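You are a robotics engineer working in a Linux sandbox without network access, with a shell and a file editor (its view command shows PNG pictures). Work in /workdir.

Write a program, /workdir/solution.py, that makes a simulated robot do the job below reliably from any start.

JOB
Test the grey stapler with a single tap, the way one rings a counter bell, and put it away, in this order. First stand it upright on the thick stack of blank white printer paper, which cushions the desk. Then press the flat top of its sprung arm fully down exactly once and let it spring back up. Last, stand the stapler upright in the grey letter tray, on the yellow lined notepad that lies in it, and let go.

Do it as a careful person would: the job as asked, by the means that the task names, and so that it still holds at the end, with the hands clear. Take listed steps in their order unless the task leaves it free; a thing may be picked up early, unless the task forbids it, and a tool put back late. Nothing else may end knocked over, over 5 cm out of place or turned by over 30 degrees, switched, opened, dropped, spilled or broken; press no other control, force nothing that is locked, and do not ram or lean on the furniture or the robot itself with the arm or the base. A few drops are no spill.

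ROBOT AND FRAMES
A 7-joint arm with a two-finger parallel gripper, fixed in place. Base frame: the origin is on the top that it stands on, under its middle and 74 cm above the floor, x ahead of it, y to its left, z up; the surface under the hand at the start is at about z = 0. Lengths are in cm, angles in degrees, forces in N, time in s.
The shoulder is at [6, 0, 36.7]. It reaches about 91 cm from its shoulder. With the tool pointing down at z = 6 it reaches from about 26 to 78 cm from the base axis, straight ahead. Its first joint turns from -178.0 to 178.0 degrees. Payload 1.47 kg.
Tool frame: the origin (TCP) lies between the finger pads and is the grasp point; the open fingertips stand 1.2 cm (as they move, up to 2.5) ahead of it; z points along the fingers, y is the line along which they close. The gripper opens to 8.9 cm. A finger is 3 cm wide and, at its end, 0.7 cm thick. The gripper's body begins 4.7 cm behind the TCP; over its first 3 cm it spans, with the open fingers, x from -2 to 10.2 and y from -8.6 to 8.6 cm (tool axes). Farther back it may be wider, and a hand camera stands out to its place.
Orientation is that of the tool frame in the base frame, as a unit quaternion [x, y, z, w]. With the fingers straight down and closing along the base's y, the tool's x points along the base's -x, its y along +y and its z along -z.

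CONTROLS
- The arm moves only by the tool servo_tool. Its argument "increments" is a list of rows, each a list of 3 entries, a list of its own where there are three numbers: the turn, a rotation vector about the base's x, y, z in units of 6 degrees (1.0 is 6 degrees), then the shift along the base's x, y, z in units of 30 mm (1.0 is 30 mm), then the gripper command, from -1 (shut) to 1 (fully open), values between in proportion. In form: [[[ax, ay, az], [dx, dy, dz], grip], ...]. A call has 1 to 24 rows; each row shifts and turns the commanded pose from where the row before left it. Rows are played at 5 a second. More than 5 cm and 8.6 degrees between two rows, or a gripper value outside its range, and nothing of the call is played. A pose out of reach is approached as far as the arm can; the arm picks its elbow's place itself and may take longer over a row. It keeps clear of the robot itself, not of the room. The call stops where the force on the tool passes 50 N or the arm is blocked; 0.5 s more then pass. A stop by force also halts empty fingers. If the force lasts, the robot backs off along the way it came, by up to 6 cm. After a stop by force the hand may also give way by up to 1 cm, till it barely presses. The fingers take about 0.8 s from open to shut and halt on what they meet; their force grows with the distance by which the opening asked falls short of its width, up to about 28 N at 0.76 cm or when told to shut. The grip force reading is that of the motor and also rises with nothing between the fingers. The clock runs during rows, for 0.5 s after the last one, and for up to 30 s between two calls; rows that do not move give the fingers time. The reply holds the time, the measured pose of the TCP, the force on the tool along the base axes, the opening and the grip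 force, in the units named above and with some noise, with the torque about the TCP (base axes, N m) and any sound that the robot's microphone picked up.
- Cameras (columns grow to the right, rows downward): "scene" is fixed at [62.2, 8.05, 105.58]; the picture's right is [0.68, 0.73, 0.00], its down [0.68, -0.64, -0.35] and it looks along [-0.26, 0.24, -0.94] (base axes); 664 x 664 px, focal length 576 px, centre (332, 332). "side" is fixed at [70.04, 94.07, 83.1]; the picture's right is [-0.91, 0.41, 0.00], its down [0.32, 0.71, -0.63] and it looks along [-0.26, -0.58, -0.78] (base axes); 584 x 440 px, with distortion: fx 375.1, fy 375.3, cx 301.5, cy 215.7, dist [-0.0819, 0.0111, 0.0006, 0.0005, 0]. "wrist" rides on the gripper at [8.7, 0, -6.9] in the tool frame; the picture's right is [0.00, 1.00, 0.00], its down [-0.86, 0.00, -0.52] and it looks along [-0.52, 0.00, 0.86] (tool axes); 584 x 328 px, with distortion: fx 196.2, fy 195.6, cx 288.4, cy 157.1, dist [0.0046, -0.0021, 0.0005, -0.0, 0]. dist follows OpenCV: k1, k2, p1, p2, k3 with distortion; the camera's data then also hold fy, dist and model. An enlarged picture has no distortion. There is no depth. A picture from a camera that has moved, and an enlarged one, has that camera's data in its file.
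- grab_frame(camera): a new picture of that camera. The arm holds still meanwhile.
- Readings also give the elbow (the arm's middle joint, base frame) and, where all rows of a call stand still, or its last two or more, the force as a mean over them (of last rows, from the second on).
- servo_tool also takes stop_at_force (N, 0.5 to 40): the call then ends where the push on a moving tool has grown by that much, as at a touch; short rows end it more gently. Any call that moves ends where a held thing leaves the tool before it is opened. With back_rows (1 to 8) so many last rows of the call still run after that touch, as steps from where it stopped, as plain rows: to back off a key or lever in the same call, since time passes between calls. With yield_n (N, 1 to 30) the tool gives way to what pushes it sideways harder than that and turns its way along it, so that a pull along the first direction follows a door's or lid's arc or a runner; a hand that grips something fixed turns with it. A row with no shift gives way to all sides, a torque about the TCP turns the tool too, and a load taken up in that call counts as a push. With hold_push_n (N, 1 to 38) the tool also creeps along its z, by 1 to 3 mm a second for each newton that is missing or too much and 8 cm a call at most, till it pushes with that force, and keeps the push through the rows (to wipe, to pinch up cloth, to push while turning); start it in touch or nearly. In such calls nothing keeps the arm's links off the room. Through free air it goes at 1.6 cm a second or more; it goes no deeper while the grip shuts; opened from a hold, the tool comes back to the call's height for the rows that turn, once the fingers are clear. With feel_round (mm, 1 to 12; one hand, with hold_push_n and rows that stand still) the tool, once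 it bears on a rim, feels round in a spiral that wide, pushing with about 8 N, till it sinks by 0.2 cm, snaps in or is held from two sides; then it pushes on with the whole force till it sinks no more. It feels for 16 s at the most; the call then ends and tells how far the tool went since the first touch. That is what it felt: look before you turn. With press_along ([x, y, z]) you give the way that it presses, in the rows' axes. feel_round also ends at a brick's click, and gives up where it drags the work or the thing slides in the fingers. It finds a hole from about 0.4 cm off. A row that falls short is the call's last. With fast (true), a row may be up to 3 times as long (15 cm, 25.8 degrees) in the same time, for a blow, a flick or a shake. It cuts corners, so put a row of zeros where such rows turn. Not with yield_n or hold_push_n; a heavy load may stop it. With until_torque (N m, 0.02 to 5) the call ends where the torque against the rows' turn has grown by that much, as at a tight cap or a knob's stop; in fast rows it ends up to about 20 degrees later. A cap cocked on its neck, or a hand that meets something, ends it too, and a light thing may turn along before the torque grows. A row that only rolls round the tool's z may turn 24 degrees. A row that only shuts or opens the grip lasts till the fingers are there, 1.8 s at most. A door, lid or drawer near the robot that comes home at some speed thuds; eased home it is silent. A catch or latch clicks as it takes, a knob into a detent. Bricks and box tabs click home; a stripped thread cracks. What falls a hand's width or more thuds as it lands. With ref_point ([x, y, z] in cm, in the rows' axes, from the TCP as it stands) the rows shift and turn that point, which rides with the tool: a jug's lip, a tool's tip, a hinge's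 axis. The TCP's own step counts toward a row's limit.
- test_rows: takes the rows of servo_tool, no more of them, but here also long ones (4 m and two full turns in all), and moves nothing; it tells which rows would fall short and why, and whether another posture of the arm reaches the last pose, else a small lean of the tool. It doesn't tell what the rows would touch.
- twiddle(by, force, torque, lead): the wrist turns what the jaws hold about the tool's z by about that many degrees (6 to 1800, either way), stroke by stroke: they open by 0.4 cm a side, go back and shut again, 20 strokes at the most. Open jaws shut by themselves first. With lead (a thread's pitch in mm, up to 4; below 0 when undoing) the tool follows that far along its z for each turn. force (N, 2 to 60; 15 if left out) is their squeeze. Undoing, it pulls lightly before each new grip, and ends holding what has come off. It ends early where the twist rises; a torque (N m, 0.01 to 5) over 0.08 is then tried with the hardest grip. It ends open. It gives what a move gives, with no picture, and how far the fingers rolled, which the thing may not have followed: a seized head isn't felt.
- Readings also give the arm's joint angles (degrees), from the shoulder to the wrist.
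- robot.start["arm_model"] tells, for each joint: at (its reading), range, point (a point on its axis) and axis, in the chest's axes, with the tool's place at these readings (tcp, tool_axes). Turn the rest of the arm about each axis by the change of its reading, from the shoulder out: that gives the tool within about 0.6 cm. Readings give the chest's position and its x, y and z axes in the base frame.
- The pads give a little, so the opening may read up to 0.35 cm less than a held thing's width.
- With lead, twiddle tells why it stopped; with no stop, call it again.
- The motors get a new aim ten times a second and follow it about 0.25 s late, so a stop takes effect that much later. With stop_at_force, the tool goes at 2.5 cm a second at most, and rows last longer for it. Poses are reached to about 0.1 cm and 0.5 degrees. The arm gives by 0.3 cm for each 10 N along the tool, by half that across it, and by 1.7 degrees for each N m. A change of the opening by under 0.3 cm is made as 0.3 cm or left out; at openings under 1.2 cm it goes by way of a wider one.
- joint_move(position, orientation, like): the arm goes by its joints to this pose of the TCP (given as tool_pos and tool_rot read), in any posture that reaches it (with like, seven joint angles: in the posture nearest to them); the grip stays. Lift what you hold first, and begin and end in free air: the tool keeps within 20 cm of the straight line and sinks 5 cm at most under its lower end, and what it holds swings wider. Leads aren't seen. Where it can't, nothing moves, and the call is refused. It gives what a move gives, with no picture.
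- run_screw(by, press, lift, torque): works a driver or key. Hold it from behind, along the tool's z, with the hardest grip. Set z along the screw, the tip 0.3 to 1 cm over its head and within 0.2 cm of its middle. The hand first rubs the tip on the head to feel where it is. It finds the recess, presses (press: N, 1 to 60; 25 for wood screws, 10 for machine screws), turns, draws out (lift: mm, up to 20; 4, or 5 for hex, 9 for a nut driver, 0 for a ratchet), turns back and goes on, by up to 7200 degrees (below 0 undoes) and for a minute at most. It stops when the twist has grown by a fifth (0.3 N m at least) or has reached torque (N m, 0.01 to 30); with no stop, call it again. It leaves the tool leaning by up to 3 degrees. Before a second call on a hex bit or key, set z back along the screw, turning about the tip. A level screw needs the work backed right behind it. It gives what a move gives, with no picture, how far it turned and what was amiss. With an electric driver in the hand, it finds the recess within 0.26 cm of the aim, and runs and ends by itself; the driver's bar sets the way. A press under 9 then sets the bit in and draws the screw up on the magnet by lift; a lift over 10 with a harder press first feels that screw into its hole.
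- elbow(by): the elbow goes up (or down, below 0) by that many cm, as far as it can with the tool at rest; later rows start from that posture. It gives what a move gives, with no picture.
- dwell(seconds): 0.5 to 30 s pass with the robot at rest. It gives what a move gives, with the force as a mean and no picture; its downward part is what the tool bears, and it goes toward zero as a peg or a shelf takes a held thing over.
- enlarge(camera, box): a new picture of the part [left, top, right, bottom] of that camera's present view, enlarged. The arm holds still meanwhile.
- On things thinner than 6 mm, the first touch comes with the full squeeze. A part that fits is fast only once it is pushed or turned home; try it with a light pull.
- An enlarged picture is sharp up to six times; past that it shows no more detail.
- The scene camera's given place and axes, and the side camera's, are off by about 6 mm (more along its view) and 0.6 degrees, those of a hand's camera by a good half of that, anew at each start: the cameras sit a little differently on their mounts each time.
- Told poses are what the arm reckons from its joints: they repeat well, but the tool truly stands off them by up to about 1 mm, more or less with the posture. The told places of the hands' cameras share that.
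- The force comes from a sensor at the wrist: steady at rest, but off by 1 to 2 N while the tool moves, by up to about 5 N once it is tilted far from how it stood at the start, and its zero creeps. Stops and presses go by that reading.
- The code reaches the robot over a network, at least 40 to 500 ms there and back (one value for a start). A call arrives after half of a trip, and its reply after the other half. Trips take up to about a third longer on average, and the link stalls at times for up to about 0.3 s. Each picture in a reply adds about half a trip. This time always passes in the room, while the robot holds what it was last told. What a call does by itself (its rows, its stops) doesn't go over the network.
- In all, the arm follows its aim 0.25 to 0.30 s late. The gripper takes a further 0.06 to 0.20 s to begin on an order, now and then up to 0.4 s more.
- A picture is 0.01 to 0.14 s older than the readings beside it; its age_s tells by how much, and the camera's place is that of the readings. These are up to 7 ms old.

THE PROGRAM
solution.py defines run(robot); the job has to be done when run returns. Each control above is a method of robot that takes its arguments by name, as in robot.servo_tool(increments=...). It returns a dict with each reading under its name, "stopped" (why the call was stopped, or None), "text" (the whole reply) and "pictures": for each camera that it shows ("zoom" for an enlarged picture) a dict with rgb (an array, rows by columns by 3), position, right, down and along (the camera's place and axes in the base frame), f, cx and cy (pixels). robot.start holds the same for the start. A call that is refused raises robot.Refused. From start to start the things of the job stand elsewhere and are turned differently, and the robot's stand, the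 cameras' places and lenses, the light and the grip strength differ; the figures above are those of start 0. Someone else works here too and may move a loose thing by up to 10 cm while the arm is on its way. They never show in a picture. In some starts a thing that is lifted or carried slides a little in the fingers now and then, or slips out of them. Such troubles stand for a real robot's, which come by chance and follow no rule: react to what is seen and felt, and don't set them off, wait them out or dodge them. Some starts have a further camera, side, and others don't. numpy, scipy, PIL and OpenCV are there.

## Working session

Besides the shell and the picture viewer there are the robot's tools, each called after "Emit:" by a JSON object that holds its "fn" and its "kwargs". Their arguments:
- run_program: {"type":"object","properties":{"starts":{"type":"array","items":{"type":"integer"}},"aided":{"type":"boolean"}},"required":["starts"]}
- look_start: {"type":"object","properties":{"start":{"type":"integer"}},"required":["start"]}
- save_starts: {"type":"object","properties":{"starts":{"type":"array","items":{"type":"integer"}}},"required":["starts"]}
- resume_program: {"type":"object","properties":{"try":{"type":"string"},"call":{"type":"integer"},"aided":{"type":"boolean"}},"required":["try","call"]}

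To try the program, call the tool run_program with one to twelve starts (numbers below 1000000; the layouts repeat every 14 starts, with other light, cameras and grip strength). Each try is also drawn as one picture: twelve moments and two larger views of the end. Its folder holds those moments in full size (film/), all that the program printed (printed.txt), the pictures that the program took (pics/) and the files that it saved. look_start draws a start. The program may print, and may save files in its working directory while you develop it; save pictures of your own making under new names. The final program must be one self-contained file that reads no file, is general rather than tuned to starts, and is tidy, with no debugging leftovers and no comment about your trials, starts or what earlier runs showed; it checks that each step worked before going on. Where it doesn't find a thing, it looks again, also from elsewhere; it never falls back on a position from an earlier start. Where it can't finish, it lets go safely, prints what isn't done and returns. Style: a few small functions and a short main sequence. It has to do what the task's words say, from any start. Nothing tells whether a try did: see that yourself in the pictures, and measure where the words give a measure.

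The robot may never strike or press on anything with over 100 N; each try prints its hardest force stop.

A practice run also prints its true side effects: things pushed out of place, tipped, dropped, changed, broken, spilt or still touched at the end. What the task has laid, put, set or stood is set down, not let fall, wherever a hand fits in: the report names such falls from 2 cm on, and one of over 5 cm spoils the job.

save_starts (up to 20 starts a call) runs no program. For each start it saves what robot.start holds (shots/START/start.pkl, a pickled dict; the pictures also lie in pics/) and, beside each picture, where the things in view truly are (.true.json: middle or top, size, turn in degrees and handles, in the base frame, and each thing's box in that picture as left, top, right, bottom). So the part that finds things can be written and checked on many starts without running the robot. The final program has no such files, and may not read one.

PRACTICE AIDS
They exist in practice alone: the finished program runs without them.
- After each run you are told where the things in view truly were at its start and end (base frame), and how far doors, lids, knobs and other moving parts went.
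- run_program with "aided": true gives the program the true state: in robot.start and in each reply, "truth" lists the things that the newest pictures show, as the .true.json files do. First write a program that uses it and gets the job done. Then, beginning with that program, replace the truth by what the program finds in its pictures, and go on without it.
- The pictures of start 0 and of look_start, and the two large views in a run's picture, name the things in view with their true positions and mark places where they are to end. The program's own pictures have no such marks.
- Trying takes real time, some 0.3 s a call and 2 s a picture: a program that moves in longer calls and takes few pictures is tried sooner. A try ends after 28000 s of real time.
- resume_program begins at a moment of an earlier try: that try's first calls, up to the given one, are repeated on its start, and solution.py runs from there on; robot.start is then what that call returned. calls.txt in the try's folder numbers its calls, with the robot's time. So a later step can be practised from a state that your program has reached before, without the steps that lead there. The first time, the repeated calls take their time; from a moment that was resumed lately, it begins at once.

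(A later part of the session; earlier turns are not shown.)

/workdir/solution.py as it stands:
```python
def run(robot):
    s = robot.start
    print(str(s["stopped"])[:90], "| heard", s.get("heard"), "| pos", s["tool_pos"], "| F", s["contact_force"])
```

View /tmp/hold.png

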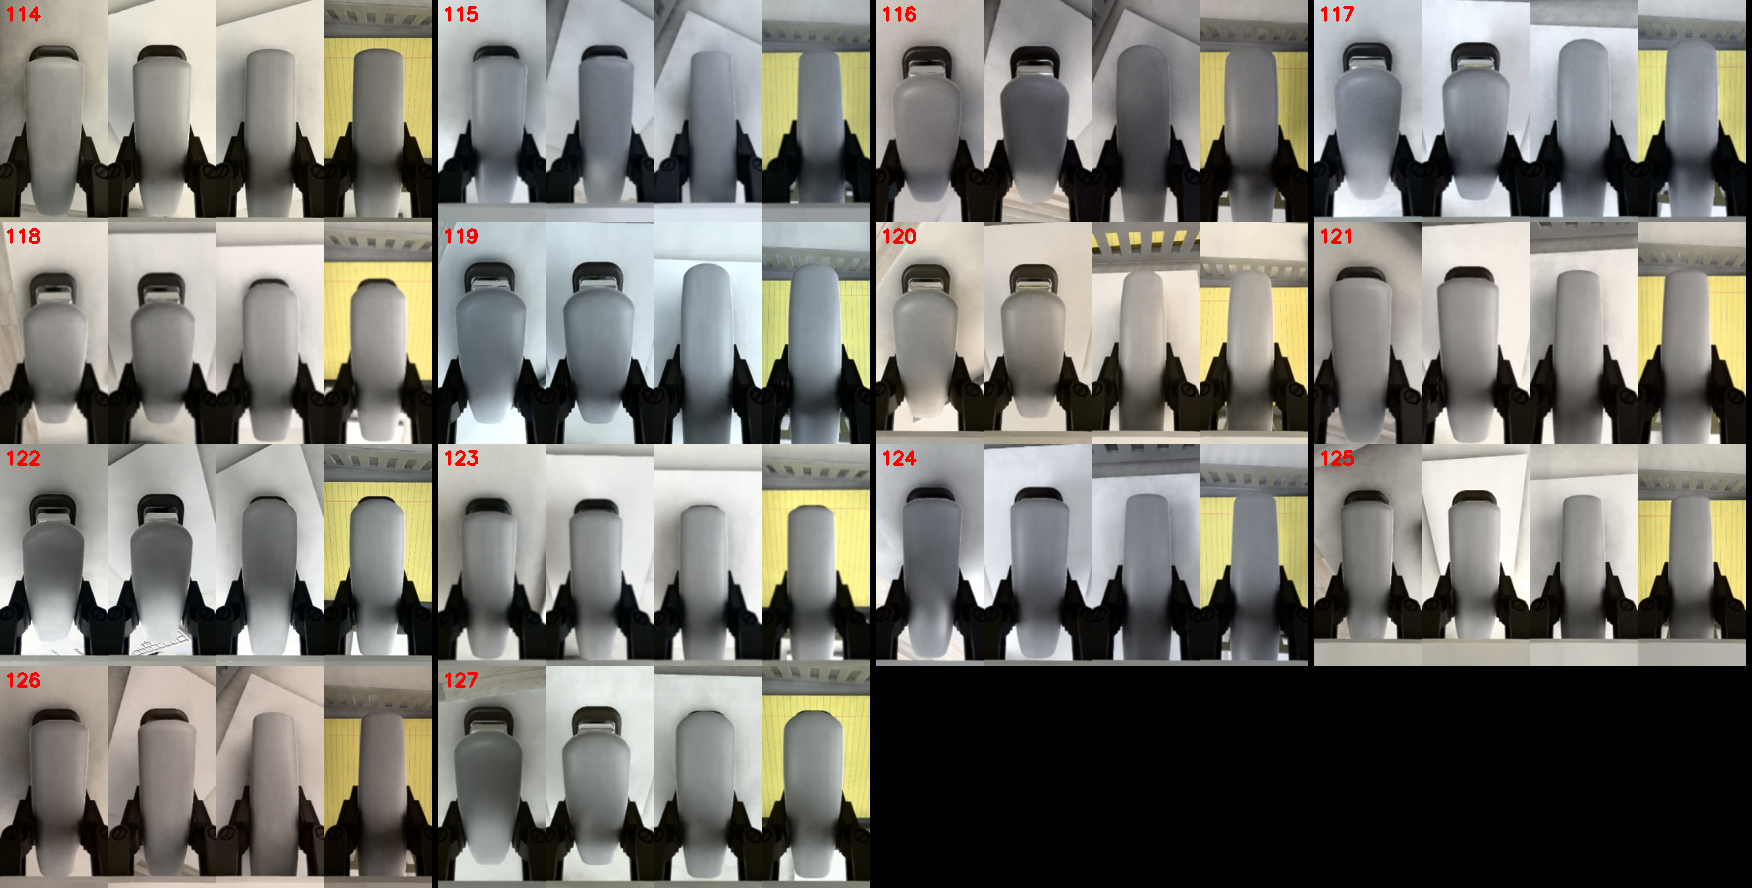

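Emit:
{"fn": "resume_program", "kwargs": {"try": "042_start114", "call": 24}}

```text
start 114: the program ran to its end; ended at 28 s after 0 calls; force stops 0; side effects: stapler arm is still touched; picture: runs/044_start114/film.png
truly, at the start (base frame, cm): stapler middle [43.6, 43.0, 1.6], turned -27.0 degrees; printer paper stack middle [36.9, 22.1, 0.6], turned -35.0 degrees; stapler arm middle [43.7, 42.9, 4.1], turned to -0.0 degrees (shut 0.0, open 9.0); letter tray top [63.6, 49.5, 0.4], turned -135.0 degrees
truly, at the end (base frame, cm): stapler middle [49.1, 37.9, 1.6], turned -32.0 degrees; printer paper stack middle [36.9, 22.1, 0.6], turned -35.0 degrees; stapler arm middle [49.2, 37.8, 4.0], turned to 0.7 degrees (shut 0.0, open 9.0); letter tray top [63.6, 49.5, 0.4], turned -135.0 degrees; notepad middle [62.9, 50.2, 0.8], turned -132.0 degrees; letter tray middle [63.6, 49.5, 3.3], turned -135.0 degrees; control key middle [53.9, 11.3, 0.6], slid to -0.0 (shut 0.0, open 0.1); function key middle [52.5, 9.6, 0.6], slid to -0.0 (shut 0.0, open 0.1); left shift key middle [54.7, 9.3, 0.7], slid to -0.0 (shut 0.0, open 0.1); caps lock key middle [56.5, 8.5, 0.8], slid to -0.0 (shut 0.0, open 0.1); letter z key middle [52.8, 6.9, 0.7], slid to -0.0 (shut 0.0, open 0.1); letter a key middle [54.8, 6.5, 0.8], slid to -0.0 (shut 0.0, open 0.1); tab key middle [58.1, 7.4, 0.9], slid to -0.0 (shut 0.0, open 0.1); letter s key middle [53.6, 5.0, 0.8], slid to -0.0 (shut 0.0, open 0.1); letter q key middle [56.6, 5.6, 0.9], slid to -0.0 (shut 0.0, open 0.1); grave key middle [59.9, 6.6, 1.0], slid to -0.0 (shut 0.0, open 0.1)
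truly, parts that move: stapler arm turns from 0 (shut) to 9 (open) degrees: -0 at the start, -0 to 0.7 on the way, 0.7 at the end; control key slides from 0 (shut) to 1 (open) mm: -0 at the start, -0 to -0 on the way, -0 at the end; function key slides from 0 (shut) to 1 (open) mm: -0 at the start, -0 to -0 on the way, -0 at the end; left shift key slides from 0 (shut) to 1 (open) mm: -0 at the start, -0 to -0 on the way, -0 at the end; caps lock key slides from 0 (shut) to 1 (open) mm: -0 at the start, -0 to -0 on the way, -0 at the end; tab key slides from 0 (shut) to 1 (open) mm: -0 at the start, -0 to -0 on the way, -0 at the end; letter z key slides from 0 (shut) to 1 (open) mm: -0 at the start, -0 to -0 on the way, -0 at the end; grave key slides from 0 (shut) to 1 (open) mm: -0 at the start, -0 to -0 on the way, -0 at the end
stopped in row 10: the force on the tool changed by as much as was asked; the commanded po | heard None | pos [43.62, 42.75, 7.32] | F [-0.5, -0.4, 1.7]
```

Emit:
{"fn": "resume_program", "kwargs": {"try": "043_start122", "call": 26}}

```text
start 122: the program ran to its end; ended at 29 s after 0 calls; force stops 0; side effects: none; picture: runs/045_start122/film.png
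truly, at the start (base frame, cm): stapler middle [22.1, 27.3, 1.6], turned -76.0 degrees; printer paper stack middle [48.6, 28.3, 0.6], turned -140.0 degrees; stapler arm middle [22.1, 27.2, 4.1], turned to -0.0 degrees (shut 0.0, open 9.0); letter tray top [63.6, 49.5, 0.4], turned -135.0 degrees; booklet middle [44.2, 2.8, 0.7], its own corners [[35.0, -5.8, 0.3], [35.7, -6.1, 0.5], [40.5, 14.4, 0.1], [39.8, 14.6, 0.0]], 52% lying open; letter z key middle [52.8, 6.9, 0.7], slid to -0.0 (shut 0.0, open 0.1); control key middle [53.9, 11.3, 0.6], slid to -0.0 (shut 0.0, open 0.1); note sheet middle [43.9, 1.2, 0.9], its own corners [[35.1, -5.2, 0.3], [48.0, -8.9, 1.2], [52.7, 7.6, 1.2], [39.8, 11.3, 0.1]], 100% lying open; left shift key middle [54.7, 9.3, 0.7], slid to -0.0 (shut 0.0, open 0.1); letter s key middle [53.6, 5.0, 0.8], slid to -0.0 (shut 0.0, open 0.1); letter d key middle [52.4, 3.5, 0.8], slid to -0.0 (shut 0.0, open 0.1); letter a key middle [54.8, 6.5, 0.8], slid to -0.0 (shut 0.0, open 0.1); letter f key middle [51.2, 2.1, 0.8], slid to -0.0 (shut 0.0, open 0.1); caps lock key middle [56.5, 8.5, 0.8], slid to -0.0 (shut 0.0, open 0.1); letter e key middle [54.2, 2.7, 0.9], slid to -0.0 (shut 0.0, open 0.1); letter w key middle [55.4, 4.2, 0.9], slid to -0.0 (shut 0.0, open 0.1)
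truly, at the end (base frame, cm): stapler middle [30.6, 25.3, 1.6], turned -57.0 degrees; printer paper stack middle [48.6, 28.3, 0.6], turned -140.0 degrees; stapler arm middle [30.7, 25.1, 4.1], turned to -0.0 degrees (shut 0.0, open 9.0); letter tray top [63.6, 49.5, 0.4], turned -135.0 degrees; booklet middle [44.2, 2.8, 0.7], its own corners [[35.0, -5.8, 0.3], [35.7, -6.1, 0.5], [40.5, 14.4, 0.1], [39.8, 14.6, 0.0]], 52% lying open; note sheet middle [43.9, 1.2, 0.9], its own corners [[35.1, -5.2, 0.3], [48.0, -8.9, 1.2], [52.7, 7.6, 1.2], [39.8, 11.3, 0.1]], 100% lying open; control key middle [53.9, 11.3, 0.6], slid to -0.0 (shut 0.0, open 0.1); letter z key middle [52.8, 6.9, 0.7], slid to -0.0 (shut 0.0, open 0.1); left shift key middle [54.7, 9.3, 0.7], slid to -0.0 (shut 0.0, open 0.1); letter f key middle [51.2, 2.1, 0.8], slid to -0.0 (shut 0.0, open 0.1); letter d key middle [52.4, 3.5, 0.8], slid to -0.0 (shut 0.0, open 0.1); letter s key middle [53.6, 5.0, 0.8], slid to -0.0 (shut 0.0, open 0.1); right arrow key middle [37.8, -8.1, 0.6], slid to -0.0 (shut 0.0, open 0.1); letter a key middle [54.8, 6.5, 0.8], slid to -0.0 (shut 0.0, open 0.1); caps lock key middle [56.5, 8.5, 0.8], slid to -0.0 (shut 0.0, open 0.1); up arrow key middle [40.6, -7.6, 0.7], slid to -0.0 (shut 0.0, open 0.1)
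truly, parts that move: stapler arm turns from 0 (shut) to 9 (open) degrees: -0 at the start, -0 to -0 on the way, -0 at the end; letter z key slides from 0 (shut) to 1 (open) mm: -0 at the start, -0 to -0 on the way, -0 at the end; control key slides from 0 (shut) to 1 (open) mm: -0 at the start, -0 to -0 on the way, -0 at the end; left shift key slides from 0 (shut) to 1 (open) mm: -0 at the start, -0 to -0 on the way, -0 at the end; letter s key slides from 0 (shut) to 1 (open) mm: -0 at the start, -0 to -0 on the way, -0 at the end; letter d key slides from 0 (shut) to 1 (open) mm: -0 at the start, -0 to -0 on the way, -0 at the end; letter a key slides from 0 (shut) to 1 (open) mm: -0 at the start, -0 to -0 on the way, -0 at the end; letter f key slides from 0 (shut) to 1 (open) mm: -0 at the start, -0 to -0 on the way, -0 at the end
stopped in row 14: the force on the tool changed by as much as was asked; the commanded po | heard None | pos [22.06, 27.28, 6.15] | F [-0.2, 0.2, 0.4]
```

Emit:
{"fn": "resume_program", "kwargs": {"try": "043_start127", "call": 27}}

```text
start 127: the program ran to its end; ended at 35 s after 0 calls; force stops 0; side effects: stapler arm is still touched; picture: runs/046_start127/film.png
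truly, at the start (base frame, cm): stapler middle [24.5, 29.6, 1.6], turned -54.0 degrees; printer paper stack middle [43.8, 33.9, 0.6], turned -45.0 degrees; stapler arm middle [24.6, 29.5, 4.1], turned to -0.0 degrees (shut 0.0, open 9.0); letter tray top [60.1, 53.0, 0.4], turned -135.0 degrees; letter y key middle [47.0, 1.9, 0.9], slid to -0.0 (shut 0.0, open 0.1); number seven key middle [47.8, -0.1, 1.0], slid to -0.0 (shut 0.0, open 0.1); number six key middle [49.0, 1.4, 1.0], slid to -0.0 (shut 0.0, open 0.1); letter u key middle [45.8, 0.4, 0.9], slid to -0.0 (shut 0.0, open 0.1); letter t key middle [48.2, 3.3, 0.9], slid to -0.0 (shut 0.0, open 0.1); f-six key middle [49.6, -0.3, 1.1], slid to -0.0 (shut 0.0, open 0.1); number eight key middle [46.6, -1.6, 1.0], slid to -0.0 (shut 0.0, open 0.1); number five key middle [50.3, 2.8, 1.0], slid to -0.0 (shut 0.0, open 0.1); f-seven key middle [48.4, -1.8, 1.1], slid to -0.0 (shut 0.0, open 0.1); f-five key middle [50.8, 1.1, 1.1], slid to -0.0 (shut 0.0, open 0.1); letter r key middle [49.4, 4.8, 0.9], slid to -0.0 (shut 0.0, open 0.1); letter f key middle [47.6, 5.6, 0.8], slid to -0.0 (shut 0.0, open 0.1)
truly, at the end (base frame, cm): stapler middle [23.3, 34.3, 1.6], turned -51.0 degrees; printer paper stack middle [43.8, 33.9, 0.6], turned -45.0 degrees; stapler arm middle [23.4, 34.2, 4.1], turned to -0.0 degrees (shut 0.0, open 9.0); letter tray top [60.1, 53.0, 0.4], turned -135.0 degrees; booklet middle [40.7, 6.3, 0.7], its own corners [[31.4, -2.3, 0.3], [32.2, -2.5, 0.5], [36.9, 17.9, 0.1], [36.2, 18.1, 0.0]], 52% lying open; function key middle [49.0, 13.2, 0.6], slid to -0.0 (shut 0.0, open 0.1); note sheet middle [40.4, 4.7, 0.9], its own corners [[31.5, -1.7, 0.3], [44.5, -5.4, 1.2], [49.2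, 11.1, 1.2], [36.3, 14.8, 0.1]], 100% lying open; control key middle [50.3, 14.8, 0.6], slid to -0.0 (shut 0.0, open 0.1); letter z key middle [49.2, 10.5, 0.7], slid to -0.0 (shut 0.0, open 0.1); letter x key middle [48.0, 9.0, 0.7], slid to -0.0 (shut 0.0, open 0.1); left shift key middle [51.2, 12.9, 0.7], slid to -0.0 (shut 0.0, open 0.1); letter s key middle [50.1, 8.5, 0.8], slid to -0.0 (shut 0.0, open 0.1); letter a key middle [51.3, 10.0, 0.8], slid to -0.0 (shut 0.0, open 0.1); letter d key middle [48.9, 7.1, 0.8], slid to -0.0 (shut 0.0, open 0.1); letter f key middle [47.6, 5.6, 0.8], slid to -0.0 (shut 0.0, open 0.1); caps lock key middle [53.0, 12.0, 0.8], slid to -0.0 (shut 0.0, open 0.1)
truly, parts that move: stapler arm turns from 0 (shut) to 9 (open) degrees: -0 at the start, -0 to -0 on the way, -0 at the end; letter y key slides from 0 (shut) to 1 (open) mm: -0 at the start, -0 to -0 on the way, -0 at the end; number seven key slides from 0 (shut) to 1 (open) mm: -0 at the start, -0 to -0 on the way, -0 at the end; number six key slides from 0 (shut) to 1 (open) mm: -0 at the start, -0 to -0 on the way, -0 at the end; letter u key slides from 0 (shut) to 1 (open) mm: -0 at the start, -0 to -0 on the way, -0 at the end; letter t key slides from 0 (shut) to 1 (open) mm: -0 at the start, -0 to -0 on the way, -0 at the end; f-six key slides from 0 (shut) to 1 (open) mm: -0 at the start, -0 to -0 on the way, -0 at the end; number eight key slides from 0 (shut) to 1 (open) mm: -0 at the start, -0 to -0 on the way, -0 at the end
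stopped in row 12: the force on the tool changed by as much as was asked; the commanded po | heard None | pos [24.7, 29.84, 6.93] | F [0.4, 0.6, 0.2]
```

```bash
cd /workdir; cp dev/solution_final.py solution.py; cmp solution.py runs/043_start127/solution.py && cmp solution.py runs/042_start114/solution.py && echo "restored: same file as in tries 114-127"; grep -n -E "note\(|truth|open\(|pickle|imwrite" solution.py; wc -l solution.py
```

```text
restored: same file as in tries 114-127
880 solution.py
```

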